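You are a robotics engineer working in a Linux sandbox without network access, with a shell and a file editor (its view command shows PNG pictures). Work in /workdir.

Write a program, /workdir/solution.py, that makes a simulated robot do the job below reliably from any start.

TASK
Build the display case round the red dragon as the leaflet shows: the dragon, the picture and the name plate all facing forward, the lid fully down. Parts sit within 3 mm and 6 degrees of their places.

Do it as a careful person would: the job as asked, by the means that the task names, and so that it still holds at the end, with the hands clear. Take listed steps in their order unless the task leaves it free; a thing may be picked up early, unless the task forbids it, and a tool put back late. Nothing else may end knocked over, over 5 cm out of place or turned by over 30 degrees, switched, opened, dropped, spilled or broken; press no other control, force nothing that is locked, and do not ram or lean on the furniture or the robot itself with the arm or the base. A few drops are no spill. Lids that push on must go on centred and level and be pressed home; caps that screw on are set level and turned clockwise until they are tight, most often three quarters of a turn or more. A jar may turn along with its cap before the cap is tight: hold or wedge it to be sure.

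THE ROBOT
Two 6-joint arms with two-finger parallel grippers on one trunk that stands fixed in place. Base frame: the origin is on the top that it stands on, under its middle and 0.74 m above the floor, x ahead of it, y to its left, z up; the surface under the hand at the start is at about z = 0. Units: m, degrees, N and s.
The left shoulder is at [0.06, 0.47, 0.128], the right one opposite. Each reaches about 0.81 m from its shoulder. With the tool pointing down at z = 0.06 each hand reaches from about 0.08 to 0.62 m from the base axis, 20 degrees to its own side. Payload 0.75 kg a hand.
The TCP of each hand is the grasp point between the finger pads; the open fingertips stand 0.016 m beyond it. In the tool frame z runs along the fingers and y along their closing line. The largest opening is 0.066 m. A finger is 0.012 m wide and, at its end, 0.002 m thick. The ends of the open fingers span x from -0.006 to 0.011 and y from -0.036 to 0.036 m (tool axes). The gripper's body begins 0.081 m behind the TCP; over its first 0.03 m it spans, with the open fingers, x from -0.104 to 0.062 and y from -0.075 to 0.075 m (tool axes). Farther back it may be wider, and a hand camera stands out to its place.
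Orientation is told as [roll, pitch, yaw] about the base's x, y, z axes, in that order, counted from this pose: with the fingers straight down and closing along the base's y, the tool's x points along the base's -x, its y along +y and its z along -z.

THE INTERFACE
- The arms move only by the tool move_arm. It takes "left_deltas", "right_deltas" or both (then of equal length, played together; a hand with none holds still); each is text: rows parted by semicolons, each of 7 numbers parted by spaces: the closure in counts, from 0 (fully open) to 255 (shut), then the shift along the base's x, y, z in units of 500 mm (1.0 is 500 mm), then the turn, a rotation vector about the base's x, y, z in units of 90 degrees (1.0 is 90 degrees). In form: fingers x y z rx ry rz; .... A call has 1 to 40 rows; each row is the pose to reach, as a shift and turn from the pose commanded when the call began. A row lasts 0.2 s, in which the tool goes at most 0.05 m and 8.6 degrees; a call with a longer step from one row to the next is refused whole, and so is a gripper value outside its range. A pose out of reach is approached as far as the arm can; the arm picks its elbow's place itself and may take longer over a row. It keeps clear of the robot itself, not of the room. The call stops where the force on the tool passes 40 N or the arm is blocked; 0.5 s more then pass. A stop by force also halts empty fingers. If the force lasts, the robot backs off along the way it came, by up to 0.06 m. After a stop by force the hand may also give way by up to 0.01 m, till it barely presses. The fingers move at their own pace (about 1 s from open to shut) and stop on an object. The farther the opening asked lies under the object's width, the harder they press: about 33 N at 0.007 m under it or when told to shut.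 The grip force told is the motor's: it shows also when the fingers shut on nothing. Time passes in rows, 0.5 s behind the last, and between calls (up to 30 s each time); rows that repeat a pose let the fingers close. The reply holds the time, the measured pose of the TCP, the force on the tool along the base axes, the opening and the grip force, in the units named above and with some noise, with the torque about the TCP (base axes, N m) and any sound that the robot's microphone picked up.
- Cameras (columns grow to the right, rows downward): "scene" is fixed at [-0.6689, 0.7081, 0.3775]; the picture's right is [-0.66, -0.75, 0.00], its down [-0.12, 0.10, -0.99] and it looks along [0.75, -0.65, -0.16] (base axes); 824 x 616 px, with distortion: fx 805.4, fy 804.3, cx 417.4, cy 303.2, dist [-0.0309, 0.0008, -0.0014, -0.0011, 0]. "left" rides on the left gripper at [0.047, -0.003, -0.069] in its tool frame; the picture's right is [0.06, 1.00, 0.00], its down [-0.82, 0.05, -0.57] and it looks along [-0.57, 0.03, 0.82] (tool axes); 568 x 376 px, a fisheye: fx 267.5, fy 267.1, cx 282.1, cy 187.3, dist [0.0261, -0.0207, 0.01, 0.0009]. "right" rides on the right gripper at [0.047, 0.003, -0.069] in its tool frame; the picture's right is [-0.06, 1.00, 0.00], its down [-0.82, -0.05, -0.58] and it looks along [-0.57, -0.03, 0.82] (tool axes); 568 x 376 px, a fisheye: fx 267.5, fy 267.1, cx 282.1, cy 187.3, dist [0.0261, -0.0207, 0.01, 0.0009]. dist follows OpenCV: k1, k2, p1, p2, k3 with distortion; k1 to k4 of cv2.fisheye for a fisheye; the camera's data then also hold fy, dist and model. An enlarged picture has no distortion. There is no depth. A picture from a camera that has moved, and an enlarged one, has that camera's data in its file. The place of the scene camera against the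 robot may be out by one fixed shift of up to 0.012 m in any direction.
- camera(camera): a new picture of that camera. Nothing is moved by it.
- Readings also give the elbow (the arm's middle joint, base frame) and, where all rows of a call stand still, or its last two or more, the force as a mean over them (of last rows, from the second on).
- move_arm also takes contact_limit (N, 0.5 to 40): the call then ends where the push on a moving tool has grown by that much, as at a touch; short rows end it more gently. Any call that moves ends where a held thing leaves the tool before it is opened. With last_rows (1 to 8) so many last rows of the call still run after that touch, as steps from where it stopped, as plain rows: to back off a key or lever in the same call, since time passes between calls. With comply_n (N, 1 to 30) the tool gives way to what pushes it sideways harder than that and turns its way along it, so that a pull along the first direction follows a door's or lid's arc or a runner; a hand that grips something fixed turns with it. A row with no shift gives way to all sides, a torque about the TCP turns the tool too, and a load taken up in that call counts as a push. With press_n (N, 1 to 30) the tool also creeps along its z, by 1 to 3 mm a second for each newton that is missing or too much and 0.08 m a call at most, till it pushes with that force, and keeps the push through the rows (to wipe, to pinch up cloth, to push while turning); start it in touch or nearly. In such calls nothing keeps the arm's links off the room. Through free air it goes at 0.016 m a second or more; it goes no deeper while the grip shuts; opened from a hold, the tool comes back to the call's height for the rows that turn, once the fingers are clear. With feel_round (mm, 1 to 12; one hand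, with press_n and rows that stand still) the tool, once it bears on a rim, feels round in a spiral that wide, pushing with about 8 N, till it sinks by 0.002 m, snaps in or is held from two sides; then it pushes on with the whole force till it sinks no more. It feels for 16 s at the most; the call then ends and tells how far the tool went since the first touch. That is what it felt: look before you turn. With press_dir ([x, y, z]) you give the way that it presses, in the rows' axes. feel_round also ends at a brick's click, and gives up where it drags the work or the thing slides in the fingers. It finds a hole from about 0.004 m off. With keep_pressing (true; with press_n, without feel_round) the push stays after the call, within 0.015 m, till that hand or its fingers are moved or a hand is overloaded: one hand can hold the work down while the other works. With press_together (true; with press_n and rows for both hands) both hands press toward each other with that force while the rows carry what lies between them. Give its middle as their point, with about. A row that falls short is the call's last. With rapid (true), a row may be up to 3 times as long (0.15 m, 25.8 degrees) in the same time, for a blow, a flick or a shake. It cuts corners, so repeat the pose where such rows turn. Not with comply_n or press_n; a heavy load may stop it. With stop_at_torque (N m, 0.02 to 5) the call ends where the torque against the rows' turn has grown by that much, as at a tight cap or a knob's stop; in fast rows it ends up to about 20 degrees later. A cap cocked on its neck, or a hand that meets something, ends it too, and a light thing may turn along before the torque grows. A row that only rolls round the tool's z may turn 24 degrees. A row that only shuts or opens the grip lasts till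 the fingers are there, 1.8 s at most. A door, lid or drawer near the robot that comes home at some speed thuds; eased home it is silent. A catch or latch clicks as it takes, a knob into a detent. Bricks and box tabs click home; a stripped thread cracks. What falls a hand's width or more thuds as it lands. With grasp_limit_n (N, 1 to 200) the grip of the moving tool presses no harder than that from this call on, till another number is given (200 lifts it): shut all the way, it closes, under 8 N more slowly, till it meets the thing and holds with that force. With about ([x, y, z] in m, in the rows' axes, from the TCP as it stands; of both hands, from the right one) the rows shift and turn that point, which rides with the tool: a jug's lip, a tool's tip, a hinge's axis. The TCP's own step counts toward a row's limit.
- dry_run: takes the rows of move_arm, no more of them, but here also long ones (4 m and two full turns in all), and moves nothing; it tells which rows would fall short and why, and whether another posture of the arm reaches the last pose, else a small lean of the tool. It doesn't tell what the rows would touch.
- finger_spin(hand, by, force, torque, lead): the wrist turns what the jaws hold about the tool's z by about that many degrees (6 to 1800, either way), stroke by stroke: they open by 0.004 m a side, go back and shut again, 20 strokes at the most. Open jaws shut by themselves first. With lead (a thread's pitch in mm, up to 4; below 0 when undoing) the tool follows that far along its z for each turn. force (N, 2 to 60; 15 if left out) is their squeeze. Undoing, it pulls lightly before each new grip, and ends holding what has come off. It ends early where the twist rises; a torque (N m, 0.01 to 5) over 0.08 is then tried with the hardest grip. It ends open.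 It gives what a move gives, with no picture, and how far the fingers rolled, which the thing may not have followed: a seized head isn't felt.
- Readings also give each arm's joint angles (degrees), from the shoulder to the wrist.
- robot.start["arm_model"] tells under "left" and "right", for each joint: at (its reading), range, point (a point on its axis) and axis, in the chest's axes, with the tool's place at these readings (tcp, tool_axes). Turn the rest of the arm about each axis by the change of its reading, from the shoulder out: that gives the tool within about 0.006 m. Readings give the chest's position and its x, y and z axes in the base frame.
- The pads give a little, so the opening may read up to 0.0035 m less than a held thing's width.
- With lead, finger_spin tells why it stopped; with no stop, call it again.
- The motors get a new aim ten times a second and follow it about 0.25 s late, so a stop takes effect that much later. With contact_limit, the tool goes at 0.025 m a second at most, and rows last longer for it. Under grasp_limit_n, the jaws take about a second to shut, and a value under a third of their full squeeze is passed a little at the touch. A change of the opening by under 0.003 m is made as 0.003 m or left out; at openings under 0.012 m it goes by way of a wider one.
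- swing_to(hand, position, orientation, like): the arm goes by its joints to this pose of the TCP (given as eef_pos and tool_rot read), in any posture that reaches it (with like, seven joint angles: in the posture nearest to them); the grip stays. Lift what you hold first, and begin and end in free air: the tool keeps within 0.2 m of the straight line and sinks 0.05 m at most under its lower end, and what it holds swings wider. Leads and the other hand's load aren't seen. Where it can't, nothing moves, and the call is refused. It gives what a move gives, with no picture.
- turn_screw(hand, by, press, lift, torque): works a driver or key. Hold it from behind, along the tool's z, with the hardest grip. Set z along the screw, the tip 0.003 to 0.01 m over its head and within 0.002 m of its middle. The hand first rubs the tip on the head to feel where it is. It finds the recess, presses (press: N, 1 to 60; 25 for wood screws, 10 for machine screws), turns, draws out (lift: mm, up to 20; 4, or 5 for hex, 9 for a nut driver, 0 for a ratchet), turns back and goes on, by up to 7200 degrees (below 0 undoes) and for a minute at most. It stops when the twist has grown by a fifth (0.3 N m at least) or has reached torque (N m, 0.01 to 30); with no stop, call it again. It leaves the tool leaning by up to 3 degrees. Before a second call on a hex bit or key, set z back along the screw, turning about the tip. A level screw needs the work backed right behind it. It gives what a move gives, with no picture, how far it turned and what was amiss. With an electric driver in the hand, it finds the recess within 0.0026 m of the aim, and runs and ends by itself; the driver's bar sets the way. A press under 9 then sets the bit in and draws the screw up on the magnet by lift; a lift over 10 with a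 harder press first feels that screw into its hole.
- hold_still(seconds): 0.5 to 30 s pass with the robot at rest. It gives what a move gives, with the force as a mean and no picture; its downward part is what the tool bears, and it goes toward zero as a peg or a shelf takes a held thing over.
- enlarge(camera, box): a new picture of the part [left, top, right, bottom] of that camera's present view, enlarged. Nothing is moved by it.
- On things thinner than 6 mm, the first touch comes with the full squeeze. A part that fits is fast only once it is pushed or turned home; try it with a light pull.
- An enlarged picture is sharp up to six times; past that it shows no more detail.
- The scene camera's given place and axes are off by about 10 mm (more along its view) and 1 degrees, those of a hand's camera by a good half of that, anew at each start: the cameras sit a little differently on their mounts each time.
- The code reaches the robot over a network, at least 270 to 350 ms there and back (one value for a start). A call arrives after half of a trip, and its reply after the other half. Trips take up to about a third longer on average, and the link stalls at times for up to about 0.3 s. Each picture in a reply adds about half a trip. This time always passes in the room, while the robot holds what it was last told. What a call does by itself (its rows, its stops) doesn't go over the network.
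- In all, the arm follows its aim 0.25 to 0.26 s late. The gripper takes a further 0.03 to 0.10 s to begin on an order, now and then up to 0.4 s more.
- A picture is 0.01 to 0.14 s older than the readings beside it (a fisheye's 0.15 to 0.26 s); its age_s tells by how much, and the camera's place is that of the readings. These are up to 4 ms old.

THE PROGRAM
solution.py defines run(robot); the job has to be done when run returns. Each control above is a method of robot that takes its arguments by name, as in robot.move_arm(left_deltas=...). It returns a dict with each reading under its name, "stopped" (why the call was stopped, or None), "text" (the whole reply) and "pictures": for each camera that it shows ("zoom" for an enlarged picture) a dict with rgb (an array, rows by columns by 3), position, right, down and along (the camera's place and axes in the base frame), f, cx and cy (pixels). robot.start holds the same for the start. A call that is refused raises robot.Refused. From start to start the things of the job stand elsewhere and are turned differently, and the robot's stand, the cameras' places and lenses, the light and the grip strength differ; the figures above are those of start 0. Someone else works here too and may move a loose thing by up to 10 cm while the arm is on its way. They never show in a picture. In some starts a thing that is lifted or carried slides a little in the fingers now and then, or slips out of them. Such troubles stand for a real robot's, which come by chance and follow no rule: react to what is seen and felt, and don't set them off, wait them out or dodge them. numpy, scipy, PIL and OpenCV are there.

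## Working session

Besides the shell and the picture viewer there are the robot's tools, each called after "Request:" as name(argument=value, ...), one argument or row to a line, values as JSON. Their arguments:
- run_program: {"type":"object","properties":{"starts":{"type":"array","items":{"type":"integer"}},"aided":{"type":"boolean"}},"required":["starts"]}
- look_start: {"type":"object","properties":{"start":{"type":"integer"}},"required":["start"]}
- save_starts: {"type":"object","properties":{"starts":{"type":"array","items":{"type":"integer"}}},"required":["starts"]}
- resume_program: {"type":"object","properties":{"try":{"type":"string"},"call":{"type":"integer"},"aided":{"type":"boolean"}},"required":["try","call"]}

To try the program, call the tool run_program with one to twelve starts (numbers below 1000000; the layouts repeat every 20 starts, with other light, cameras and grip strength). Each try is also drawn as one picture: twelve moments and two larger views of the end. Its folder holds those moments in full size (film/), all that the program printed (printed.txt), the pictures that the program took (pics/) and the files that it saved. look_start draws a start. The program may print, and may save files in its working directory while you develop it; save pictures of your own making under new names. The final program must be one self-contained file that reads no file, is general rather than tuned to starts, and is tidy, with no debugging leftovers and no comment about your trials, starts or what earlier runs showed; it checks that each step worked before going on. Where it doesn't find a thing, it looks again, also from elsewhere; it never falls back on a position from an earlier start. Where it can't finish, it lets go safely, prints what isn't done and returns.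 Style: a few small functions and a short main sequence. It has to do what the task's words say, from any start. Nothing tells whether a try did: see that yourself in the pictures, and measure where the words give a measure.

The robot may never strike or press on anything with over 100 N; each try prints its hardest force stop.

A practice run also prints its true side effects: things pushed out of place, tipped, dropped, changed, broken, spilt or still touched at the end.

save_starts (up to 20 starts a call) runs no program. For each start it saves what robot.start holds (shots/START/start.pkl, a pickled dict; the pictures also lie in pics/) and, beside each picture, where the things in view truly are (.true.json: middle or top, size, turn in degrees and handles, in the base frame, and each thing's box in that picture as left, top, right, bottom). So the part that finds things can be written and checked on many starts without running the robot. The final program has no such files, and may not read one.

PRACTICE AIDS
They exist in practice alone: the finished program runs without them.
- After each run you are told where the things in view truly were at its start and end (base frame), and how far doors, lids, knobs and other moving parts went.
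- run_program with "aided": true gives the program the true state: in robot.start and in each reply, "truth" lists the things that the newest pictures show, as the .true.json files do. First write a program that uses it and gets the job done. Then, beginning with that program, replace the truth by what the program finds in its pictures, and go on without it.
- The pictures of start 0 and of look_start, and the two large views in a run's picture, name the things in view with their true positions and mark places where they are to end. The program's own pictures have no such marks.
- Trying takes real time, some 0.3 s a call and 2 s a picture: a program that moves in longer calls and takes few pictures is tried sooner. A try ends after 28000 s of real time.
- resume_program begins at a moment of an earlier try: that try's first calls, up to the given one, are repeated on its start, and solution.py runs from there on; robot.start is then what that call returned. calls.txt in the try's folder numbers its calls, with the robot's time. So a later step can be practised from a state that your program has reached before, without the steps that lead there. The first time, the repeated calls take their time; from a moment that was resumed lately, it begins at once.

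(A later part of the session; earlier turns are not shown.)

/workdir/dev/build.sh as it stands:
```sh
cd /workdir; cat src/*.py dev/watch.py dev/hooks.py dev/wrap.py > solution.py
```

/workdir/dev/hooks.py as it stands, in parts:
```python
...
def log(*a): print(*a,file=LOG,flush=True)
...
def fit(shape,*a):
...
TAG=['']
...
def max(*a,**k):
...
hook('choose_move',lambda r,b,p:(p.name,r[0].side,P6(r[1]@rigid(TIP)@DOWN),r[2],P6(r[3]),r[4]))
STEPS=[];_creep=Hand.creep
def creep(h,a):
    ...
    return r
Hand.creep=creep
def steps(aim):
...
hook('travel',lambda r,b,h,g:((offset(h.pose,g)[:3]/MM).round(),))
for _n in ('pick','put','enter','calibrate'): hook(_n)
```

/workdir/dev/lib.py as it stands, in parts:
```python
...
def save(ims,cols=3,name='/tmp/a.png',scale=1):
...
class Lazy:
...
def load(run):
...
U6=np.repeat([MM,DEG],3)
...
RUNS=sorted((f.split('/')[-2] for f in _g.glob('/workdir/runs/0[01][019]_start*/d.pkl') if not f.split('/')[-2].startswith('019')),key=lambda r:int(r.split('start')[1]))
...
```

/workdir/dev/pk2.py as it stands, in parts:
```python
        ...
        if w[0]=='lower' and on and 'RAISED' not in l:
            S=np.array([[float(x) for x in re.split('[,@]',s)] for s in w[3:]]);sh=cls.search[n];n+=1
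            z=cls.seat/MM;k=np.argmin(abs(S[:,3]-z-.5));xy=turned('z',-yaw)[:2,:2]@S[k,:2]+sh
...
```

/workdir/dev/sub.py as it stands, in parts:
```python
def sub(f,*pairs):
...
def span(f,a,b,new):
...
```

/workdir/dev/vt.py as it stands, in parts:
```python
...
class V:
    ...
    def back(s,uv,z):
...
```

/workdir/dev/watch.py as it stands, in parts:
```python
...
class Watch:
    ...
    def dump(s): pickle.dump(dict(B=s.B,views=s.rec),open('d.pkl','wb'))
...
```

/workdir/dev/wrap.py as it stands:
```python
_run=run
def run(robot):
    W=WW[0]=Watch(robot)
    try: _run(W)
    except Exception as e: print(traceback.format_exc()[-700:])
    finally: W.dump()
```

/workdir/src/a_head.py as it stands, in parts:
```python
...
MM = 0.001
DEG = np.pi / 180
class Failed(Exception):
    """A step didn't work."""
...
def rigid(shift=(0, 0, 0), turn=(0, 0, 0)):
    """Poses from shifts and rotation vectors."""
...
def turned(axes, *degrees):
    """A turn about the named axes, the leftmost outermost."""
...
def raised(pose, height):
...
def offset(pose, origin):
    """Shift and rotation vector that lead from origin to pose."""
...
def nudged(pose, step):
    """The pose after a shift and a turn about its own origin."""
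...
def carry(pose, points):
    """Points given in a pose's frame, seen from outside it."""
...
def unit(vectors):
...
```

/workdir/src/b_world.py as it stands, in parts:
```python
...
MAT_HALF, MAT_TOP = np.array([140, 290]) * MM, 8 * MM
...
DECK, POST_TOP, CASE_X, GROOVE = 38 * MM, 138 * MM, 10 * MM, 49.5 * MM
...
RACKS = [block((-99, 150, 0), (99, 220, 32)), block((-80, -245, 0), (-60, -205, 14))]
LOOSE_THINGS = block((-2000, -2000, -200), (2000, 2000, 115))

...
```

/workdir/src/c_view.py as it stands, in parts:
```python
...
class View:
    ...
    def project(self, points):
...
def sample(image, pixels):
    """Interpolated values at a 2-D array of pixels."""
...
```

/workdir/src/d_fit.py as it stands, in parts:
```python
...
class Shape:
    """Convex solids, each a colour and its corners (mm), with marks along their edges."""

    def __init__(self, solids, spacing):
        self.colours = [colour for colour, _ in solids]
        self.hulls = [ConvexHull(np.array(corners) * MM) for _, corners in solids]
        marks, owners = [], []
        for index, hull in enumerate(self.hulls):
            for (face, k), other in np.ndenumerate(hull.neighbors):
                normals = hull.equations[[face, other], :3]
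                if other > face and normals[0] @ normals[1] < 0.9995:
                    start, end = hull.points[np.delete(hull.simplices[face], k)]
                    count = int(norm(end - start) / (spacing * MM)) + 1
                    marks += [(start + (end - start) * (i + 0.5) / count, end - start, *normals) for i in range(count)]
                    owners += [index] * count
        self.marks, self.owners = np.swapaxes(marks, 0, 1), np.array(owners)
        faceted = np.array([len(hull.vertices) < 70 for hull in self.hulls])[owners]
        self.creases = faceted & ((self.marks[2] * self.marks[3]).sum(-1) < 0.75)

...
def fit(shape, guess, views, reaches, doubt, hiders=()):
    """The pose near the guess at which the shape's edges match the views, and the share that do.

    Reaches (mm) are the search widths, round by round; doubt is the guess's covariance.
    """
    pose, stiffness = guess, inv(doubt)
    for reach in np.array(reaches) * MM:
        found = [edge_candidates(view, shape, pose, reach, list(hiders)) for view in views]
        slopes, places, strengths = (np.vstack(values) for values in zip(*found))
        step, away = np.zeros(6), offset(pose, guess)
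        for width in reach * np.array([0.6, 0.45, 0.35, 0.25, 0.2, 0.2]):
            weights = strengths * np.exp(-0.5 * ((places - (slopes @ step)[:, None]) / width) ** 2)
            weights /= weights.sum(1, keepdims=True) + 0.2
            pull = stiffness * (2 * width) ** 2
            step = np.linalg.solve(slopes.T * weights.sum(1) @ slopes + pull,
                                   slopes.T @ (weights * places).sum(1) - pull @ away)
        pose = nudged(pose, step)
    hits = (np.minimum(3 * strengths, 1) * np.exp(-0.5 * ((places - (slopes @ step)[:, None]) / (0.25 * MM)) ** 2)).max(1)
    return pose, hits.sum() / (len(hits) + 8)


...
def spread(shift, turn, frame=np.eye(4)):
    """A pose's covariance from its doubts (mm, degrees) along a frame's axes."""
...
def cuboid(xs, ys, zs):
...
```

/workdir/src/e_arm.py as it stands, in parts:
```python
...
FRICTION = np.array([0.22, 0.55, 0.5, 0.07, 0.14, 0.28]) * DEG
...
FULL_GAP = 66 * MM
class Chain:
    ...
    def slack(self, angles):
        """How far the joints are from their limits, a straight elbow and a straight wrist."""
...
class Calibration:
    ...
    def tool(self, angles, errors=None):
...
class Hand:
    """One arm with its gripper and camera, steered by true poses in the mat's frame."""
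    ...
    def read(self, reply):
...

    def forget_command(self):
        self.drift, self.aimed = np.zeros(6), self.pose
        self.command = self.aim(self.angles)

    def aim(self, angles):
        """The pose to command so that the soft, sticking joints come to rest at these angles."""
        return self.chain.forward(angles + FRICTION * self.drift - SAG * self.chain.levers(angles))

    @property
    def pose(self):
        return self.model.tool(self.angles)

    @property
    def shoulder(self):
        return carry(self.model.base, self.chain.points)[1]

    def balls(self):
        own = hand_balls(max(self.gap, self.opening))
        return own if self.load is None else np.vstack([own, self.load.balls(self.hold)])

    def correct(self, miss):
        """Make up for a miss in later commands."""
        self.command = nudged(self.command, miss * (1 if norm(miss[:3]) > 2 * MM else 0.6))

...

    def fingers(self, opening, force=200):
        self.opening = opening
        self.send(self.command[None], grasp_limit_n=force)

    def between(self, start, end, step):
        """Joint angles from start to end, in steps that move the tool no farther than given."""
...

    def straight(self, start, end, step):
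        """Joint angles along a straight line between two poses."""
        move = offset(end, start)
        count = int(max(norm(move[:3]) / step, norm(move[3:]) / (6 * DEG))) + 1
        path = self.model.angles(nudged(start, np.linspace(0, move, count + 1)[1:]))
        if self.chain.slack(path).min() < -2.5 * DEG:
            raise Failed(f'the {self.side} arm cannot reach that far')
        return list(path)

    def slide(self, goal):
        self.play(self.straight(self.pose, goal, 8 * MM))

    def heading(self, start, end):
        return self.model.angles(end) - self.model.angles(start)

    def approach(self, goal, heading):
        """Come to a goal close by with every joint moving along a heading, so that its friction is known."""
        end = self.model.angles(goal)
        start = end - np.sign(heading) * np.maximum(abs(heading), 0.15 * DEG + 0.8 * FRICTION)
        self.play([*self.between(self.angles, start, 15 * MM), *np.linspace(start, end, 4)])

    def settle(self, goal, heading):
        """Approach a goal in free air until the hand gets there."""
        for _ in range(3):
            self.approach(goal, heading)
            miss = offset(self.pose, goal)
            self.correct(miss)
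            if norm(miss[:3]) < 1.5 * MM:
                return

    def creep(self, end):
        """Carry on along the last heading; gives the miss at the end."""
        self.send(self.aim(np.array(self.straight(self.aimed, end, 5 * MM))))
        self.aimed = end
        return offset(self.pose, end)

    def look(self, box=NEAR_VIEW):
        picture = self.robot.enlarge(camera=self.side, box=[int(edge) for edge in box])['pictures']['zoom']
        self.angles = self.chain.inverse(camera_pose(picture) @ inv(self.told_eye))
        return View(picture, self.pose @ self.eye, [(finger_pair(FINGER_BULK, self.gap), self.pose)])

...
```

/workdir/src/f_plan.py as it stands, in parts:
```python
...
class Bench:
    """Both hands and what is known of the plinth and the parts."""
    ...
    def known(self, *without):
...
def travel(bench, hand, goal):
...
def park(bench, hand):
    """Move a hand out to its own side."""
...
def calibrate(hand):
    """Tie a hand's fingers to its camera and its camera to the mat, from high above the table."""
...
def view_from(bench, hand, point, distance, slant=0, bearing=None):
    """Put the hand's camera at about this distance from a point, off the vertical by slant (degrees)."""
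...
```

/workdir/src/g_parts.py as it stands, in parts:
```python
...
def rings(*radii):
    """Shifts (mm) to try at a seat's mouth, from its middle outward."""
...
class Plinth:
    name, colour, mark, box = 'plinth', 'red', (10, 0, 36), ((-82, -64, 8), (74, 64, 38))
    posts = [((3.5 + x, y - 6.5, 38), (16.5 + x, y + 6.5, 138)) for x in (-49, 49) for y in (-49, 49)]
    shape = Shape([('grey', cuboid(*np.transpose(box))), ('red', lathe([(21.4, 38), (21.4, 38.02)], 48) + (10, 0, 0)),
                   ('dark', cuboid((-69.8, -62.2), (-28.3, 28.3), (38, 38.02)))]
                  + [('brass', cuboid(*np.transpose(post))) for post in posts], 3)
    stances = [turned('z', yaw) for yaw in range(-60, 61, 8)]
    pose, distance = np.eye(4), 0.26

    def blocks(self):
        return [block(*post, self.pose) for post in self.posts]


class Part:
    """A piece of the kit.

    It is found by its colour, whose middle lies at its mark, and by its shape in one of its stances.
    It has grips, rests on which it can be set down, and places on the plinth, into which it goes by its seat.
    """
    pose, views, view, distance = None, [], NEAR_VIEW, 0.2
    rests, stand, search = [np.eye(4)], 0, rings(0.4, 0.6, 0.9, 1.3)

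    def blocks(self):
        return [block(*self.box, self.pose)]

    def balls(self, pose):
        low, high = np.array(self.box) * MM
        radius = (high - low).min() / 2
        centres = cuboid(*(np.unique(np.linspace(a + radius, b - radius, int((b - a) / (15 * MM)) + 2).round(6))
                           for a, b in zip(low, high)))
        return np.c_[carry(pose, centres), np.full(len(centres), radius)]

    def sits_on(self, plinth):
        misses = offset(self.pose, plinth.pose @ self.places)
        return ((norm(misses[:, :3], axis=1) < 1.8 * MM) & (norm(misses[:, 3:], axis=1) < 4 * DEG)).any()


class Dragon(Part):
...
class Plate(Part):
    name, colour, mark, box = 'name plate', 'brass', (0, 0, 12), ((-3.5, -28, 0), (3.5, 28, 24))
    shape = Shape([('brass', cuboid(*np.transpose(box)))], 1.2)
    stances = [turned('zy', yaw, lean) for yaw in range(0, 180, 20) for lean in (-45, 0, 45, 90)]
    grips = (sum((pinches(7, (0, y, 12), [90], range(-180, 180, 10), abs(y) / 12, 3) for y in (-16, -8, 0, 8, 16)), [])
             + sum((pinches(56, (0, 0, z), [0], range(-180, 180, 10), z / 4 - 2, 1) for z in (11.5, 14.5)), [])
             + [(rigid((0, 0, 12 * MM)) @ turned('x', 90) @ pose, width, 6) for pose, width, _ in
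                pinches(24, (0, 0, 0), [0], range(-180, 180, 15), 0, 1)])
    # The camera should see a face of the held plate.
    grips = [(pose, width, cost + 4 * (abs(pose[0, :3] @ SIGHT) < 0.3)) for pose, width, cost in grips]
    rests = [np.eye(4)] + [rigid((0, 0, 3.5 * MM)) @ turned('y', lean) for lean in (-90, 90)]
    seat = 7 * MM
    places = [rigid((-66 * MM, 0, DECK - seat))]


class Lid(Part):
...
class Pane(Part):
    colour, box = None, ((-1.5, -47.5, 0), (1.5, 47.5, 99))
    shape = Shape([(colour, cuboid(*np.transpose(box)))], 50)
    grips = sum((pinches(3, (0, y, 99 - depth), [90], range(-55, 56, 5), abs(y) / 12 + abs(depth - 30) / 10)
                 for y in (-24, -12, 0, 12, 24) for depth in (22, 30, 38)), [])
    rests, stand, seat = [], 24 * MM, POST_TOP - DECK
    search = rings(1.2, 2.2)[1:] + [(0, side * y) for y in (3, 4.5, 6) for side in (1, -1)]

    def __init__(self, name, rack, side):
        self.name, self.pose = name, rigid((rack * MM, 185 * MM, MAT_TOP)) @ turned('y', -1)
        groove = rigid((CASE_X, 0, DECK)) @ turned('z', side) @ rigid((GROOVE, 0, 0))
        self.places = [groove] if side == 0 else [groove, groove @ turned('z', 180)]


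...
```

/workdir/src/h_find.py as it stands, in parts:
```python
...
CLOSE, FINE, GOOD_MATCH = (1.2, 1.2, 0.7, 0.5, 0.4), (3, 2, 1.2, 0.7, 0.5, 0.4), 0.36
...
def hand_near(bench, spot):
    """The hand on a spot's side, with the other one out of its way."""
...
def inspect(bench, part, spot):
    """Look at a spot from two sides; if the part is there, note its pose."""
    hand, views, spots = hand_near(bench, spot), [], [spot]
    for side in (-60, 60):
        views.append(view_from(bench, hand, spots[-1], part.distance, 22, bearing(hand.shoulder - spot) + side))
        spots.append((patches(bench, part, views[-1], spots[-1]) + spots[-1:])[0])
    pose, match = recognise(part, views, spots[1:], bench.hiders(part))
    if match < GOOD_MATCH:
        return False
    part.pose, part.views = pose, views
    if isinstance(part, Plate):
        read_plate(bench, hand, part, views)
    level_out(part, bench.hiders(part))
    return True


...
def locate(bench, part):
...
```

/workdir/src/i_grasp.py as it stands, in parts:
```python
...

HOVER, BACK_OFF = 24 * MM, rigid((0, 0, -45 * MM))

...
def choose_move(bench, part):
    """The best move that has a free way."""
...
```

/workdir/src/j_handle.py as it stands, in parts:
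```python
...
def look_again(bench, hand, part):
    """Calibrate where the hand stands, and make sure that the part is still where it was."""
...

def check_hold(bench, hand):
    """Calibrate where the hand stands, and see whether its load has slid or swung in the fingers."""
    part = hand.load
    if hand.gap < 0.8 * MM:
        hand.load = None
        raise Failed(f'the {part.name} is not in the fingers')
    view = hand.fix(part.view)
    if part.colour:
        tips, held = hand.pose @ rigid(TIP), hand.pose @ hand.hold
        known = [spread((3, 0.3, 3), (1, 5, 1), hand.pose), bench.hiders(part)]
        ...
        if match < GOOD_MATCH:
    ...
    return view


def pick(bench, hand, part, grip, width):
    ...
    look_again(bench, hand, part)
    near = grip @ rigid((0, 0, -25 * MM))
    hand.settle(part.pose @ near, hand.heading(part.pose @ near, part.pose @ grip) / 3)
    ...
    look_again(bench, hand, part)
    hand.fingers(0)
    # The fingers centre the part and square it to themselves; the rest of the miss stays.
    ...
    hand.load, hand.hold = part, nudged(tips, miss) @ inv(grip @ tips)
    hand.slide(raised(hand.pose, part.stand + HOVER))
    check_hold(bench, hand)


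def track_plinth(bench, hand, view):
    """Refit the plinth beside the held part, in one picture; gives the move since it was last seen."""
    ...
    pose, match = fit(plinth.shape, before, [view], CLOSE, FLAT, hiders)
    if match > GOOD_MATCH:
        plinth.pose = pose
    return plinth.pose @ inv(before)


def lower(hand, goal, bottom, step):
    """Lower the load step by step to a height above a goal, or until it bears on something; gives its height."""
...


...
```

```bash
cd /workdir && cat > dev/held.py <<'E'
exec(open('/workdir/dev/lib.py').read())
# collect check_hold views -> /tmp/held.pkl
H=[]
for f in sorted(_g.glob('/workdir/runs/0[23]*_start*/d.pkl')):
    r=f.split('/')[-2];d=load(r)
    for k,i in enumerate(d['views']):
        if i.get('tag')=='check_hold' and 'ppose' in i and i['part'] in('dragon','name plate','lid'): i.update(run=r,k=k,B=d['B']);H.append(i)
pickle.dump(H,open('/tmp/held.pkl','wb'));print(len(H))
E
python3 dev/held.py; cat > /tmp/s.py <<'E'
exec(open('/workdir/dev/lib.py').read())
H=[i for i in pickle.load(open('/tmp/held.pkl','rb')) if i['part']=='name plate'];print(len(H))
V=[Lazy(H)[k] for k in range(0,len(H),4)];print([round(v.i['gap']/MM) for v in V])
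for t,w,h in [(7,56,24),(6.8,56,24),(6.6,56,24),(6.5,56,24),(7,56.5,24),(7,57,24),(6.8,56.4,24),(6.8,56,23.6)]:
    S=Shape([('brass',cuboid((-t/2,t/2),(-w/2,w/2),(0,h)))],1.2);M=[];E=[]
    for v in V:
        P,m=fit(S,v.i['ppose'],[v],FINE,spread((3,.3,3),(1,5,1),v.i['tool']),[]);M.append(m)
        tr=[x for x in v.i['truth'] if 'plate' in x['name']]
        if tr: c=carry(P,np.array([[0,0,.012]]))[0];E.append((tr[0]['centre']-v.i['B']-c)@unit(c-v.pose[:3,3])/MM)
    print(t,w,h,np.mean(M).round(3),'depth err',np.mean(E).round(2),np.std(E).round(2))
E
python3 /tmp/s.py
```

```text
212
97
[55, 55, 55, 55, 55, 55, 55, 55, 55, 55, 55, 55, 55, 55, 55, 55, 6, 6, 55, 55, 55, 55, 55, 55, 55]
7 56 24 0.875 depth err -0.62 0.91
6.8 56 24 0.903 depth err 0.17 0.93
6.6 56 24 0.909 depth err 0.71 1.2
6.5 56 24 0.899 depth err 0.89 1.39
7 56.5 24 0.901 depth err -1.08 0.83
7 57 24 0.919 depth err -1.32 0.82
6.8 56.4 24 0.915 depth err -0.15 1.01
6.8 56 23.6 0.924 depth err 0.76 0.7
```

```bash
cd /workdir && sed -i 's/for t,w,h in .*/for t,w,h in [(6.9,56.3,23.7),(6.8,56.2,23.8),(6.8,56.4,23.8),(6.9,56.4,23.8),(6.8,56.2,23.6),(6.9,56.2,23.6),(6.7,56.2,23.8),(6.8,56.6,24)]:/; s/(0,h))/(12-h\/2,12+h\/2))/' /tmp/s.py && python3 /tmp/s.py
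```

```text
97
[55, 55, 55, 55, 55, 55, 55, 55, 55, 55, 55, 55, 55, 55, 55, 55, 6, 6, 55, 55, 55, 55, 55, 55, 55]
6.9 56.3 23.7 0.923 depth err -0.02 0.68
6.8 56.2 23.8 0.919 depth err 0.25 0.81
6.8 56.4 23.8 0.924 depth err 0.1 0.87
6.9 56.4 23.8 0.921 depth err -0.24 0.78
6.8 56.2 23.6 0.925 depth err 0.44 0.73
6.9 56.2 23.6 0.926 depth err 0.21 0.58
6.7 56.2 23.8 0.92 depth err 0.57 1.07
6.8 56.6 24 0.921 depth err -0.18 1.11
```

```bash
cd /workdir && cat dev/sub.py && cp -r src /tmp/src_022 && cat > /tmp/s.py <<'E'
exec(open('/workdir/dev/lib.py').read())
ims=[]
for r in RUNS:
    d=load(r);V=d['V'];k=[k for k,v in enumerate(d['views']) if v.get('tag')=='rack' and v['located']][1];v=V[k]
    P=rigid((90*MM,185*MM,MAT_TOP))@turned('y',-1);z,y=np.mgrid[99:0:-.6,47.5:-47.5:-.6]*MM
    ims.append(sample(v.rgb,v.project(carry(P,np.stack([0*y-1.5*MM,y,z],-1)))))
save(ims,7)
E
rm -f /tmp/a.png; python3 /tmp/s.py
```

```text
def sub(f,*pairs):
    s=open(f).read()
    for a,b in zip(pairs[::2],pairs[1::2]):
        assert a in s,(f,a)
        s=s.replace(a,b)
    open(f,'w').write(s)
def span(f,a,b,new):
    s=open(f).read();i=s.index(a);j=s.index(b,i) if b else len(s);open(f,'w').write(s[:i]+new+s[j:])
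```

View /tmp/a.png

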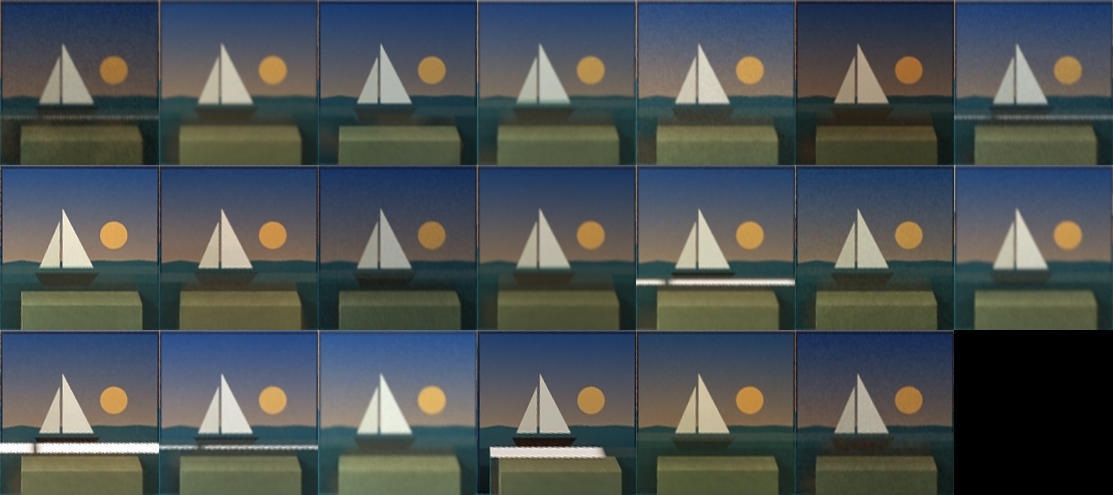

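```bash
cd /workdir && cat > /tmp/ed.py <<'E'
exec(open('dev/sub.py').read())
f='src/e_arm.py'
span(f,"    def forget_command(self):","    def aim(self","""    def forget_command(self):
        self.drift, self.target = np.zeros(6), self.angles
        self.command = self.aim(self.angles)

""")
sub(f,"""    @property
    def shoulder(self):""","""    @property
    def aimed(self):
        return self.model.tool(self.target)

    @property
    def shoulder(self):""")
span(f,"    def correct(self, miss):","    def fingers(",'''    def call(self, control, **arguments):
        try:
            return getattr(self.robot, control)(**arguments)
        except self.robot.Refused as refusal:
            raise Failed(f'{control} was refused: {refusal}') from refusal

    def send(self, aims, **options):
        closure = 255 * (1 - self.opening / FULL_GAP)
        for some in np.split(np.array(aims), range(40, len(aims), 40)):
            rows = offset(some, self.command) / np.repeat([0.5, 90 * DEG], 3)
            text = '; '.join(' '.join([f'{closure:.0f}'] + [f'{value:.6f}' for value in row]) for row in rows)
            reply = self.call('move_arm', **{self.side + '_deltas': text}, **options)
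            self.read(reply)
            self.command = some[-1]
            if reply['stopped']:
                self.forget_command()
                raise Failed(f'the {self.side} arm was stopped: {reply["stopped"]}')

    def play(self, path):
        """Move through joint angles, one row each; gives the miss at the end. A hindered arm goes back."""
        aims = [self.command]
        for angles in path:
            self.drift, self.target = np.clip(self.drift + (angles - self.target) / (0.05 * DEG), -1, 1), angles
            aims.append(self.aim(angles))
        self.send(aims[1:])
        miss = offset(self.pose, self.aimed)
        if norm(miss[:3]) > 20 * MM:
            self.send(aims[::-1])
            self.forget_command()
            raise Failed(f'the {self.side} arm fell short')
        return miss

''')
sub(f,"self.send(self.command[None], grasp_limit_n=force)","self.send([self.command], grasp_limit_n=200)","def fingers(self, opening, force=200):","def fingers(self, opening):",
"picture = self.robot.enlarge(camera","picture = self.call('enlarge', camera")
span(f,"    def straight(self","    def look(self",'''    def slide(self, goal):
        """Move along a straight line; gives the miss at the end."""
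        move = offset(goal, self.aimed)
        count = int(max(norm(move[:3]) / (8 * MM), norm(move[3:]) / (6 * DEG))) + 1
        path = self.model.angles(nudged(self.aimed, np.linspace(0, move, count + 1)[1:]))
        if self.chain.slack(path).min() < -2.5 * DEG:
            raise Failed(f'the {self.side} arm cannot reach that far')
        return self.play(path)

    def approach(self, goal, lead):
        """Come to a goal close by as from a lead pose, with every joint moving, so that its friction is known."""
        end = self.model.angles(goal)
        heading = end - self.model.angles(lead)
        start = end - np.sign(heading) * np.maximum(abs(heading), 0.15 * DEG + 0.8 * FRICTION)
        return self.play([*self.between(self.target, start, 15 * MM), *np.linspace(start, end, 4)])

    def settle(self, goal, lead):
        """Approach a goal in free air, making up for each miss, until the hand gets there."""
        for tolerance in np.array([0.8, 0.8, 1, 1.3, 1.7, 2.2]) * MM:
            miss = self.approach(goal, lead)
            self.command = nudged(self.command, miss * min(0.35 + norm(miss[:3]) / (8 * MM), 0.8))
            if norm(miss[:3] * (1, 1, 0.5)) < tolerance:
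                return

''')
f='src/d_fit.py'
sub(f,"""    def __init__(self, solids, spacing):
        self.colours = [colour for colour, _ in solids]
""","""    def __init__(self, solids, spacing, tolerance=0.25):
        self.colours, self.tolerance = [colour for colour, _ in solids], tolerance * MM
""","""    hits = (np.minimum(3 * strengths, 1) * np.exp(-0.5 * ((places - (slopes @ step)[:, None]) / (0.25 * MM)) ** 2)).max(1)
""","""    misses = (places - (slopes @ step)[:, None]) / shape.tolerance
    hits = (np.minimum(3 * strengths, 1) * np.exp(-0.5 * misses ** 2)).max(1)
""")
f='src/g_parts.py'
sub(f,"for post in posts], 3)","for post in posts], 3, 0.5)",
"shape = Shape([('brass', cuboid(*np.transpose(box)))], 1.2)","shape = Shape([('brass', cuboid((-3.45, 3.45), (-28.15, 28.15), (0.2, 23.8)))], 1.2)")
span(f,"    search = rings(1.2, 2.2)[1:]",None,'''    search = [(x, y) for x in (0, 1, -1) for y in (0, 1.2, -1.2, 2.5, -2.5, 4, -4)]

    def __init__(self, name, side):
        groove = rigid((CASE_X, 0, DECK)) @ turned('z', side) @ rigid((GROOVE, 0, 0))
        self.name, self.places = name, [groove] if side == 0 else [groove, groove @ turned('z', 180)]


def kit():
    """The parts in the leaflet's order."""
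    return [Dragon(), Plate(), Pane('backdrop', 0), Pane('left pane', 90), Pane('front pane', 180),
            Pane('right pane', -90), Lid()]


''')
f='src/h_find.py'
s=open(f).read()
s+='''def shows_picture(view, pose):
    """Whether a pane's front bears the backdrop's blue sky and orange sun."""
    sky, sun = (np.median(sample(view.log, view.project(carry(pose, cuboid([-1.5], ys, zs) * MM))[None])[0], 0)
                for ys, zs in ((range(-40, 41, 5), range(78, 96, 3)), (range(-25, -15), range(52, 62))))
    return sky[2] - sky[1] > 0.15 and (sun - sky) @ (1, 0, -1) > 0.7


def find_panes(bench):
    """Find the rack that holds the backdrop, and which way its picture faces; the others hold clear panes."""
    for slant, yaw, rack in itertools.product((25, 40), (0, 180), range(len(PANE_RACKS))):
        pose = PANE_RACKS[rack] @ turned('z', yaw)
        spot = raised(pose, 60 * MM)[:3, 3]
        with contextlib.suppress(Failed):
            if shows_picture(view_from(bench, hand_near(bench, spot), spot, 0.22, slant, 180 + yaw), pose):
                panes = [part for part in bench.parts if isinstance(part, Pane)]
                for pane, place in zip(panes, [pose, *np.delete(PANE_RACKS, rack, 0)]):
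                    pane.pose = place
                return
    raise Failed('the backdrop was not found')


def follow_plinth(bench):
    """Locate the plinth anew; the parts that sit in it have moved with it."""
    seated = [(part, inv(bench.plinth.pose) @ part.pose) for part in bench.parts if part.sits_on(bench.plinth)]
    locate(bench, bench.plinth)
    for part, place in seated:
        part.pose = bench.plinth.pose @ place


'''
open(f,'w').write(s)
sub('src/b_world.py',"LOOSE_THINGS =","PANE_RACKS = rigid([(x * MM, 185 * MM, MAT_TOP) for x in (90, 30, -30, -90)]) @ turned('y', -1)\nLOOSE_THINGS =")
sub('src/g_parts.py',"""    return [Dragon(), Plate(), Pane('backdrop', 0), Pane('left pane', 90), Pane('front pane', 180),
            Pane('right pane', -90), Lid()]""","""    panes = map(Pane, ('backdrop', 'left pane', 'front pane', 'right pane'), (0, 90, 180, -90), PANE_RACKS)
    return [Dragon(), Plate(), *panes, Lid()]""",
"def __init__(self, name, side):\n","def __init__(self, name, side, rack):\n        self.name, self.pose = name, rack\n","self.name, self.places = name, [groove]","self.places = [groove]")
f='src/j_handle.py'
sub(f,"def check_hold(bench, hand):","def check_hold(bench, hand, strict=True):","""        if match < GOOD_MATCH:
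            raise Failed(f'the {part.name} sits askew in the fingers')
        hand.hold = inv(hand.pose) @ pose
""","""        if match > GOOD_MATCH:
            hand.hold = inv(hand.pose) @ pose
        elif strict:
            raise Failed(f'the {part.name} sits askew in the fingers')
""","hand.slide(raised(hand.pose, part.stand + HOVER))","hand.slide(raised(hand.aimed, part.stand + HOVER))")
span(f,"    near = grip @ rigid(","    hand.fingers(0)","""    for step in (grip @ HALF_WAY, grip):
        hand.settle(part.pose @ step, part.pose @ step @ HALF_WAY)
        look_again(bench, hand, part)
""")
span(f,"def lower(",None,'''def height_above(hand, goal):
    return (hand.pose @ hand.hold - goal)[2, 3]


def above(hand, goal, height):
    """The tool's pose with its load at a height above a goal, and a pose from which it comes down to that."""
    return raised(goal, height) @ inv(hand.hold), raised(goal, height + 8 * MM) @ inv(hand.hold)


def lower(hand, goal, bottom, step):
    """Lower the load step by step to a height above a goal, or until it bears on something; gives its height."""
    misses = [offset(hand.pose, hand.aimed)]
    while height_above(hand, goal) > bottom:
        misses.append(hand.slide(raised(hand.aimed, -step)))
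        lag = misses[-1] - misses
        if lag[-3:, 2].max() > 1.2 * step or lag[-6:, 2].max() > 1.9 * step or norm(lag[0, :2]) > 8 * MM:
            break
    return height_above(hand, goal)


def enter(bench, hand, goal, seat):
    """Feel for the mouth of a seat; gives the goal shifted to where the load went in."""
    part = hand.load
    top, inside = seat + (9 * MM if part.colour else HOVER - 4 * MM), max(seat - 14 * MM, 0.42 * seat)
    for shift in part.search:
        shift = rigid(np.array([*shift, 0]) * MM)
        hand.approach(*above(hand, goal @ shift, top))
        view = check_hold(bench, hand)
        if isinstance(part, (Dragon, Plate)):
            goal = track_plinth(bench, hand, view) @ goal
        hand.settle(*above(hand, goal @ shift, top))
        height = lower(hand, goal, inside, 2.7 * MM)
        if height <= inside:
            return goal @ shift
        if not part.colour:
            top = min(max(height, seat) + 9 * MM, seat + HOVER)
    hand.approach(*above(hand, goal, top))
    raise Failed(f'the {part.name} does not go in')


def put(bench, hand, goal, seat):
    part = hand.load
    travel(bench, hand, raised(goal, seat + HOVER) @ inv(hand.hold))
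    check_hold(bench, hand, strict=seat > 0)
    hand.settle(*above(hand, goal, seat + HOVER - 4 * MM))
    if seat:
        goal = enter(bench, hand, goal, seat)
    else:
        check_hold(bench, hand, strict=False)
    if lower(hand, goal, 0.3 * MM, 6 * MM if seat > HOVER else 3.5 * MM) > HOVER:
        hand.slide(raised(goal, seat + HOVER) @ inv(hand.hold))
        raise Failed(f'the {part.name} jams')
    part.pose = goal
    release(hand)


def release(hand):
    hand.load = None
    hand.fingers(min(hand.gap + 12 * MM, FULL_GAP))
    hand.slide(hand.aimed @ BACK_OFF)


''')
sub('src/i_grasp.py',"HOVER, BACK_OFF = 24 * MM, rigid((0, 0, -45 * MM))","HOVER, HALF_WAY, BACK_OFF = 24 * MM, rigid((0, 0, -23 * MM)), rigid((0, 0, -46 * MM))")
E
python3 /tmp/ed.py && grep -n "straight\|creep\|heading\|\.correct\|hand.angles" src/*.py
```

```text
src/a_head.py:72:    """Angle between a pose's z axis and straight up."""
src/e_arm.py:67:        """How far the joints are from their limits, a straight elbow and a straight wrist."""
src/e_arm.py:200:        """Move along a straight line; gives the miss at the end."""
src/e_arm.py:211:        heading = end - self.model.angles(lead)
src/e_arm.py:212:        start = end - np.sign(heading) * np.maximum(abs(heading), 0.15 * DEG + 0.8 * FRICTION)
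src/f_plan.py:27:    """A lattice of poses round the joints' straight way: along it, toward the shoulder and upward."""
src/f_plan.py:81:    way = free_way(bench, hand, hand.angles, goal, hand.balls(), hand.load)
src/f_plan.py:112:        hand.play(hand.between(hand.angles, above, 35 * MM))
src/f_plan.py:122:        hand.model.add(hand.angles, hand.eye, camera, information)
src/f_plan.py:138:    cost = 3 * scale + abs(lean - slant) / 15 + 0.4 * norm(angles - hand.angles, axis=1)
src/f_plan.py:145:        way = free_way(bench, hand, hand.angles, poses[k], hand.balls())
```

```bash
cd /workdir && cat > src/k_main.py <<'E'
# ---------------------------------------------------------------- the job

def let_go(bench):
    """Empty the hands: a held part goes back to where it was taken from."""
    for hand in bench.hands:
        if hand.load is not None:
            with contextlib.suppress(Failed):
                check_hold(bench, hand, strict=False)
                put(bench, hand, hand.load.pose, hand.load.stand)
        if hand.opening == 0:
            with contextlib.suppress(Failed):
                release(hand)


def install(bench, part):
    """Move a part, by way of stopovers if need be, until it is found to be in its place."""
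    for _ in range(part.tries):
        try:
            hand, grip, width, goal, seat = choose_move(bench, part)
            pick(bench, hand, part, grip, width)
            put(bench, hand, goal, seat)
        except Failed as trouble:
            print(f'Trying again: {trouble}.')
            let_go(bench)
        if part.colour:
            locate(bench, part)
        if not isinstance(part, Lid):
            follow_plinth(bench)
        if part.sits_on(bench.plinth):
            return
    raise Failed(f'the {part.name} would not go into its place')


def survey(bench):
    for hand in bench.hands:
        calibrate(hand)
    find_panes(bench)
    for thing in (bench.plinth, *bench.parts):
        if thing.colour:
            locate(bench, thing)


def run(robot):
    bench = Bench(robot, Plinth(), kit())
    left = list(bench.parts)
    try:
        survey(bench)
        for part in bench.parts:
            install(bench, part)
            left.remove(part)
        print('The display case is built.')
    except Failed as trouble:
        print(f'Stopped: {trouble}. Not in place: {", ".join(part.name for part in left)}.')
    for hand in bench.hands:
        with contextlib.suppress(Failed):
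            park(bench, hand)
E
python3 - <<'E'
exec(open('dev/sub.py').read())
sub('src/g_parts.py',"rests, stand, search = [np.eye(4)], 0, rings(0.4, 0.6, 0.9, 1.3)","rests, stand, tries, search = [np.eye(4)], 0, 10, rings(0.4, 0.6, 0.9, 1.3)",
"rests, stand, seat = [], 24 * MM, POST_TOP - DECK","rests, stand, tries, seat = [], 24 * MM, 4, POST_TOP - DECK")
sub('dev/hooks.py',"_creep=Hand.creep","_creep=Hand.slide","Hand.creep=creep","""Hand.slide=creep
APP=[];_app=Hand.approach;_set=Hand.settle
def app(h,*a): r=_app(h,*a);APP.append(r);return r
def sett(h,*a): APP.clear();_set(h,*a);log(' '*len(TAG),' settle',*['%.1f,%.1f,%.1f'%tuple(r[:3]/MM) for r in APP])
Hand.approach=app;Hand.settle=sett""","'calibrate')","'calibrate','find_panes')")
E
sed -i 's/sh=cls.search\[n\]/sh=0/' dev/pk2.py
sh dev/build.sh; cat dev/mock.py | head -30; timeout 500 python3 dev/mock.py 8
```

```text
exec(open('/workdir/dev/lib.py').read())
import json
class R: pass
def mock(s):
    r=R();r.start=pickle.load(open(f'/workdir/shots/{s}/start.pkl','rb'))
    T=json.load(open(f'/workdir/shots/{s}/pics/000_scene.true.json'))['things']
    B=np.array([t for t in T if t['name']=='work board'][0]['centre'])*[1,1,0]
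    b=Bench(r,Plinth(),kit())
    for h in b.hands: h.model.base=rigid(-B)
    for p,n,nm,cen in ((b.parts[0],'figurine','dragon figurine',40.5),(b.parts[1],'plate','name plate',12),(b.parts[-1],'lid','case lid',16.5)):
        t=[t for t in T if t['name']==nm][0];p.pose=rigid(t['centre']-B)@turned('z',t['yaw']+90)@rigid((0,0,-cen*MM))
        if t['tilt']>5:
            try: Q=pickle.load(open(f'/tmp/P_{n}_{s}.pkl','rb'))
            except Exception: continue
            if n=='plate':
                S=[Q@rigid((0,0,.012))@turned('zx',a,c)@rigid((0,0,-.012)) for a in (0,180) for c in (0,180)]
                Q=max(S,key=lambda q:q[:3,1]@p.pose[:3,1]-abs(tilt(q)/DEG-t['tilt'])/30)
            p.pose=Q
    return b
if __name__=='__main__':
  for s in map(int,sys.argv[1:]):
    b=mock(s);o=[f'{s}:']
    for p in b.parts:
        for k in range(4):
            t0=time.time()
            try: h,g,w,goal,seat=choose_move(b,p)
            except Failed as e: o.append(p.name[:2]+' FAIL');p.pose=p.places[0];break
            o.append(f"{p.name[:2]}:{h.side[0]}w{w/MM:.0f}l{180-tilt(g)/DEG:.0f}"+('' if seat else f'->{(goal[:2,3]/MM).round()}')+(f' {time.time()-t0:.0f}s' if time.time()-t0>2 else ''))
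            p.pose=goal
            if seat: break
8: dr:rw12l0 na:lw56l20 ba:lw3l30 le:lw3l10 fr:lw3l15 ri:rw3l35 li:rw22l10
```

```bash
cd /workdir && cat > /tmp/s.py <<'E'
exec(open('/workdir/dev/lib.py').read())
rng=np.random.default_rng(0)
for r in ('022_start6','022_start10','022_start8','022_start14'):
    d=load(r);V=d['V'];R=[];W=[]
    for k,i in enumerate(d['views']):
        if i.get('part')=='plinth' and i.get('tag')=='inspect' and len(R)<7:
            vs=[V[k-1],V[k]];hid=[(Dragon.shape,Dragon.places[0]),(Plate.shape,Plate.places[0])][:len(R)]
            R.append(max(fit(Plinth.shape,np.eye(4),vs,x,spread(4,6),hid)[1] for x in (CLOSE,FINE)))
            for _ in range(2):
                g=rigid((*rng.normal(0,6*MM,2),0),(0,0,rng.normal(0,4*DEG)))
                p,m=max((fit(Plinth.shape,g,vs,x,spread(4,6),hid) for x in (CLOSE,FINE)),key=lambda f:f[1]);e=offset(p,np.eye(4))/U6
                if norm(e)>1.5: W.append(f'{m:.2f}({norm(e):.0f})')
    print(r,np.round(R,2),*W)
for r in RUNS:
    d=load(r);V=d['V'];k=[k for k,v in enumerate(d['views']) if v.get('tag')=='rack' and v['located']][1];v=V[k]
    print(*[int(shows_picture(v,p@turned('z',y))) for y in (0,180) for p in PANE_RACKS],sep='',end=' ')
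E
python3 /tmp/s.py
```

```text
022_start6 [0.66 0.66 0.65 0.62 0.58 0.59 0.53] 0.41(8) 0.37(18) 0.36(7) 0.44(5) 0.38(5) 0.27(12)
022_start10 [0.67 0.67 0.65 0.65 0.64 0.61 0.63] 0.61(2) 0.31(6) 0.23(13) 0.38(5) 0.40(3) 0.31(10) 0.36(10) 0.30(13) 0.28(10) 0.34(8) 0.39(15) 0.36(5)
022_start8 [0.66 0.72 0.71 0.65 0.64 0.61 0.62] 0.33(8) 0.29(12) 0.39(8) 0.33(8) 0.37(8) 0.41(15) 0.41(3) 0.36(9) 0.38(5)
022_start14 [0.68 0.71 0.63 0.72 0.65 0.66 0.55] 0.40(8) 0.38(8) 0.28(15) 0.34(8) 0.34(6) 0.33(6) 0.40(12) 0.34(8) 0.38(4)
10001000 10001000 10001000 10001000 10001000 10001000 10001000 10001000 10001000 10001000 10001000 10001000 10001000 10001000 10001000 10001000 10001000 10001000 10001000 10001000 
```

```bash
cd /workdir && sed -i 's/for post in posts\], 3, 0.5)/for post in posts], 3, 0.4)/' src/g_parts.py && cat > /tmp/s.py <<'E'
exec(open('/workdir/dev/lib.py').read())
O=[]
for r in RUNS:
    d=load(r);V=d['V'];k=[k for k,v in enumerate(d['views']) if v.get('tag')=='rack' and v['located']][1];view=V[k];o=[]
    for y in (0,180):
        pose=PANE_RACKS[0]@turned('z',y)
        sky, sun = (np.median(sample(view.log, view.project(carry(pose, cuboid([-1.5], ys, zs) * MM))[None])[0], 0)
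                for ys, zs in ((range(-40, 41, 5), range(78, 96, 3)), (range(-25, -15), range(52, 62))))
        o+=[sky[2]-sky[1],(sun-sky)@(1,0,-1),sun[0]-sun[2]]
    O.append(o)
print(np.min(O,0),np.max(O,0))
E
python3 /tmp/s.py
```

```text
[ 0.25  1.43  0.74  0.29  0.73 -0.12] [0.44 1.74 1.15 0.47 0.85 0.2 ]
```

```bash
cd /workdir && sed -i 's/sky\[2\] - sky\[1\] > 0.15 and (sun - sky) @ (1, 0, -1) > 0.7/sky[2] - sky[1] > 0.1 and (sun - sky) @ (1, 0, -1) > 1/' src/h_find.py && sh dev/build.sh
```

```text
(no output)
```

Request:
run_program(
  starts=[8,6,10,15,17,18,19],
  aided=true,
)

```text
start 8: the program ran to its end; ended at 876 s after 530 calls; force stops 0; side effects: none; picture: runs/023_start8/film.png
truly, at the start (base frame, m): dragon figurine middle [0.207, 0.026, 0.049], turned 119.0 degrees; name plate middle [0.201, -0.093, 0.02], turned 144.0 degrees; backdrop panel middle [0.429, 0.18, 0.058], turned -90.0 degrees; acrylic pane middle [0.369, 0.18, 0.058], turned -90.0 degrees; acrylic pane middle [0.309, 0.18, 0.058], turned -90.0 degrees; acrylic pane middle [0.249, 0.18, 0.058], turned -90.0 degrees; case lid middle [0.411, -0.184, 0.025], turned -77.0 degrees; case plinth middle [0.336, -0.005, 0.073], turned -90.0 degrees; work board middle [0.34, -0.005, 0.016], turned -90.0 degrees; display case leaflet middle [0.6, -0.005, 0.133], turned -90.0 degrees
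truly, at the end (base frame, m): dragon figurine middle [0.351, -0.006, 0.075], turned -90.0 degrees; name plate middle [0.274, -0.005, 0.043], turned -90.0 degrees; backdrop panel middle [0.401, -0.005, 0.088], turned -90.0 degrees; acrylic pane middle [0.351, 0.045, 0.088], turned 0.0 degrees; acrylic pane middle [0.301, -0.005, 0.088], turned -90.0 degrees; acrylic pane middle [0.351, -0.055, 0.088], turned 180.0 degrees; case lid middle [0.35, -0.005, 0.147], turned -180.0 degrees
Trying again: the lid is no longer where it was.
The display case is built.

start 6: the program ran to its end; ended at 678 s after 411 calls; force stops 0; side effects: none; picture: runs/023_start6/film.png
truly, at the start (base frame, m): dragon figurine middle [0.077, -0.108, 0.044], turned -108.0 degrees; name plate middle [0.133, -0.176, 0.02], turned -66.0 degrees; backdrop panel middle [0.329, 0.23, 0.058], turned -90.0 degrees; acrylic pane middle [0.269, 0.23, 0.058], turned -90.0 degrees; acrylic pane middle [0.209, 0.23, 0.058], turned -90.0 degrees; acrylic pane middle [0.149, 0.23, 0.058], turned -90.0 degrees; case lid middle [0.259, -0.153, 0.025], turned -99.0 degrees; display case leaflet middle [0.505, 0.026, 0.133], turned -90.0 degrees; case plinth middle [0.236, 0.045, 0.073], turned -90.0 degrees; work board middle [0.24, 0.045, 0.016], turned -90.0 degrees
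truly, at the end (base frame, m): dragon figurine middle [0.25, 0.045, 0.075], turned -91.0 degrees; name plate middle [0.174, 0.045, 0.043], turned -90.0 degrees; backdrop panel middle [0.3, 0.045, 0.088], turned -90.0 degrees; acrylic pane middle [0.25, 0.095, 0.088], turned 0.0 degrees; acrylic pane middle [0.2, 0.045, 0.088], turned 90.0 degrees; acrylic pane middle [0.25, -0.005, 0.088], turned 0.0 degrees; case lid middle [0.25, 0.046, 0.147], turned 0.0 degrees
The display case is built.

start 10: the program ran to its end; ended at 1194 s after 825 calls; force stops 0; side effects: none; picture: runs/023_start10/film.png
truly, at the start (base frame, m): dragon figurine middle [0.233, -0.068, 0.049], turned -117.0 degrees; name plate middle [0.423, -0.232, 0.02], turned 170.0 degrees; backdrop panel middle [0.429, 0.23, 0.058], turned -90.0 degrees; acrylic pane middle [0.369, 0.23, 0.058], turned -90.0 degrees; acrylic pane middle [0.309, 0.23, 0.058], turned -90.0 degrees; acrylic pane middle [0.249, 0.23, 0.058], turned -90.0 degrees; case lid middle [0.403, -0.123, 0.025], turned -13.0 degrees; case plinth middle [0.336, 0.045, 0.073], turned -90.0 degrees; work board middle [0.34, 0.045, 0.016], turned -90.0 degrees; display case leaflet middle [0.6, 0.045, 0.133], turned -90.0 degrees
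truly, at the end (base frame, m): dragon figurine middle [0.335, 0.05, 0.075], turned -114.0 degrees; name plate middle [0.265, 0.083, 0.043], turned -113.0 degrees; backdrop panel middle [0.381, 0.032, 0.088], turned -113.0 degrees; acrylic pane middle [0.355, 0.099, 0.088], turned 157.0 degrees; acrylic pane middle [0.309, 0.23, 0.058], turned -90.0 degrees; acrylic pane middle [0.249, 0.23, 0.058], turned -90.0 degrees; case lid middle [0.403, -0.123, 0.025], turned -13.0 degrees
Trying again: the left pane jams.
Trying again: the left pane does not go in.
Stopped: the left pane would not go into its place. Not in place: left pane, front pane, right pane, lid.

start 15: the program ran to its end; ended at 748 s after 454 calls; force stops 0; side effects: none; picture: runs/023_start15/film.png
truly, at the start (base frame, m): dragon figurine middle [0.167, 0.057, 0.049], turned -84.0 degrees; name plate middle [0.16, -0.097, 0.02], turned 178.0 degrees; backdrop panel middle [0.379, 0.28, 0.058], turned -90.0 degrees; acrylic pane middle [0.319, 0.28, 0.058], turned -90.0 degrees; acrylic pane middle [0.259, 0.28, 0.058], turned -90.0 degrees; acrylic pane middle [0.199, 0.28, 0.058], turned -90.0 degrees; case lid middle [0.33, -0.07, 0.025], turned -82.0 degrees; case plinth middle [0.286, 0.095, 0.073], turned -90.0 degrees; work board middle [0.29, 0.095, 0.016], turned -90.0 degrees; display case leaflet middle [0.552, 0.069, 0.133], turned -91.0 degrees
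truly, at the end (base frame, m): dragon figurine middle [0.301, 0.095, 0.075], turned -90.0 degrees; name plate middle [0.224, 0.095, 0.043], turned -90.0 degrees; backdrop panel middle [0.351, 0.096, 0.088], turned -90.0 degrees; acrylic pane middle [0.3, 0.145, 0.088], turned -180.0 degrees; acrylic pane middle [0.251, 0.096, 0.088], turned 90.0 degrees; acrylic pane middle [0.3, 0.045, 0.088], turned 0.0 degrees; case lid middle [0.3, 0.095, 0.147], turned -180.0 degrees; case plinth middle [0.286, 0.095, 0.073], turned -90.0 degrees; work board middle [0.29, 0.095, 0.016], turned -90.0 degrees
Trying again: the left arm has no free way.
The display case is built.

start 17: the program ran to its end; ended at 885 s after 561 calls; force stops 0; side effects: none; picture: runs/023_start17/film.png
truly, at the start (base frame, m): dragon figurine middle [0.103, -0.027, 0.049], turned -83.0 degrees; name plate middle [0.114, 0.115, 0.02], turned -143.0 degrees; backdrop panel middle [0.329, 0.23, 0.058], turned -90.0 degrees; acrylic pane middle [0.269, 0.23, 0.058], turned -90.0 degrees; acrylic pane middle [0.209, 0.23, 0.058], turned -90.0 degrees; acrylic pane middle [0.149, 0.23, 0.058], turned -90.0 degrees; case lid middle [0.264, -0.099, 0.025], turned 0.0 degrees; display case leaflet middle [0.499, 0.062, 0.133], turned -88.0 degrees; case plinth middle [0.236, 0.045, 0.073], turned -90.0 degrees; work board middle [0.24, 0.045, 0.016], turned -90.0 degrees
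truly, at the end (base frame, m): dragon figurine middle [0.251, 0.043, 0.075], turned -90.0 degrees; name plate middle [0.174, 0.045, 0.043], turned -90.0 degrees; backdrop panel middle [0.3, 0.044, 0.088], turned -90.0 degrees; acrylic pane middle [0.25, 0.094, 0.088], turned 180.0 degrees; acrylic pane middle [0.2, 0.044, 0.088], turned 90.0 degrees; acrylic pane middle [0.25, -0.006, 0.088], turned 180.0 degrees; case lid middle [0.25, 0.045, 0.147], turned -180.0 degrees
The display case is built.

start 18: the program ran to its end; ended at 968 s after 658 calls; force stops 0; side effects: none; picture: runs/023_start18/film.png
truly, at the start (base frame, m): dragon figurine middle [0.145, -0.146, 0.049], turned 178.0 degrees; name plate middle [0.116, -0.076, 0.02], turned -38.0 degrees; backdrop panel middle [0.329, 0.18, 0.058], turned -90.0 degrees; acrylic pane middle [0.269, 0.18, 0.058], turned -90.0 degrees; acrylic pane middle [0.209, 0.18, 0.058], turned -90.0 degrees; acrylic pane middle [0.149, 0.18, 0.058], turned -90.0 degrees; case lid middle [0.315, -0.211, 0.025], turned 77.0 degrees; case plinth middle [0.236, -0.005, 0.073], turned -90.0 degrees; display case leaflet middle [0.5, -0.005, 0.133], turned -90.0 degrees; work board middle [0.24, -0.005, 0.016], turned -90.0 degrees
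truly, at the end (base frame, m): dragon figurine middle [0.25, -0.006, 0.075], turned -91.0 degrees; name plate middle [0.174, -0.004, 0.043], turned -90.0 degrees; backdrop panel middle [0.301, -0.005, 0.088], turned -90.0 degrees; acrylic pane middle [0.25, 0.045, 0.088], turned -180.0 degrees; acrylic pane middle [0.2, -0.005, 0.088], turned 90.0 degrees; acrylic pane middle [0.25, -0.055, 0.088], turned 180.0 degrees; case lid middle [0.251, -0.005, 0.147], turned 0.0 degrees
The display case is built.

start 19: the program ran to its end; ended at 993 s after 578 calls; force stops 0; side effects: none; picture: runs/023_start19/film.png
truly, at the start (base frame, m): dragon figurine middle [0.27, -0.266, 0.045], turned 81.0 degrees; name plate middle [0.166, -0.166, 0.02], turned -122.0 degrees; backdrop panel middle [0.379, 0.23, 0.058], turned -90.0 degrees; acrylic pane middle [0.319, 0.23, 0.058], turned -90.0 degrees; acrylic pane middle [0.259, 0.23, 0.058], turned -90.0 degrees; acrylic pane middle [0.199, 0.23, 0.058], turned -90.0 degrees; case lid middle [0.366, -0.111, 0.025], turned -178.0 degrees; case plinth middle [0.286, 0.045, 0.073], turned -90.0 degrees; work board middle [0.29, 0.045, 0.016], turned -90.0 degrees; display case leaflet middle [0.55, 0.045, 0.133], turned -90.0 degrees
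truly, at the end (base frame, m): dragon figurine middle [0.301, 0.045, 0.075], turned -89.0 degrees; name plate middle [0.224, 0.045, 0.043], turned -89.0 degrees; backdrop panel middle [0.35, 0.045, 0.088], turned -90.0 degrees; acrylic pane middle [0.3, 0.095, 0.088], turned 0.0 degrees; acrylic pane middle [0.25, 0.045, 0.088], turned -90.0 degrees; acrylic pane middle [0.3, -0.005, 0.088], turned 0.0 degrees; case lid middle [0.301, 0.046, 0.147], turned 90.0 degrees
The display case is built.
```

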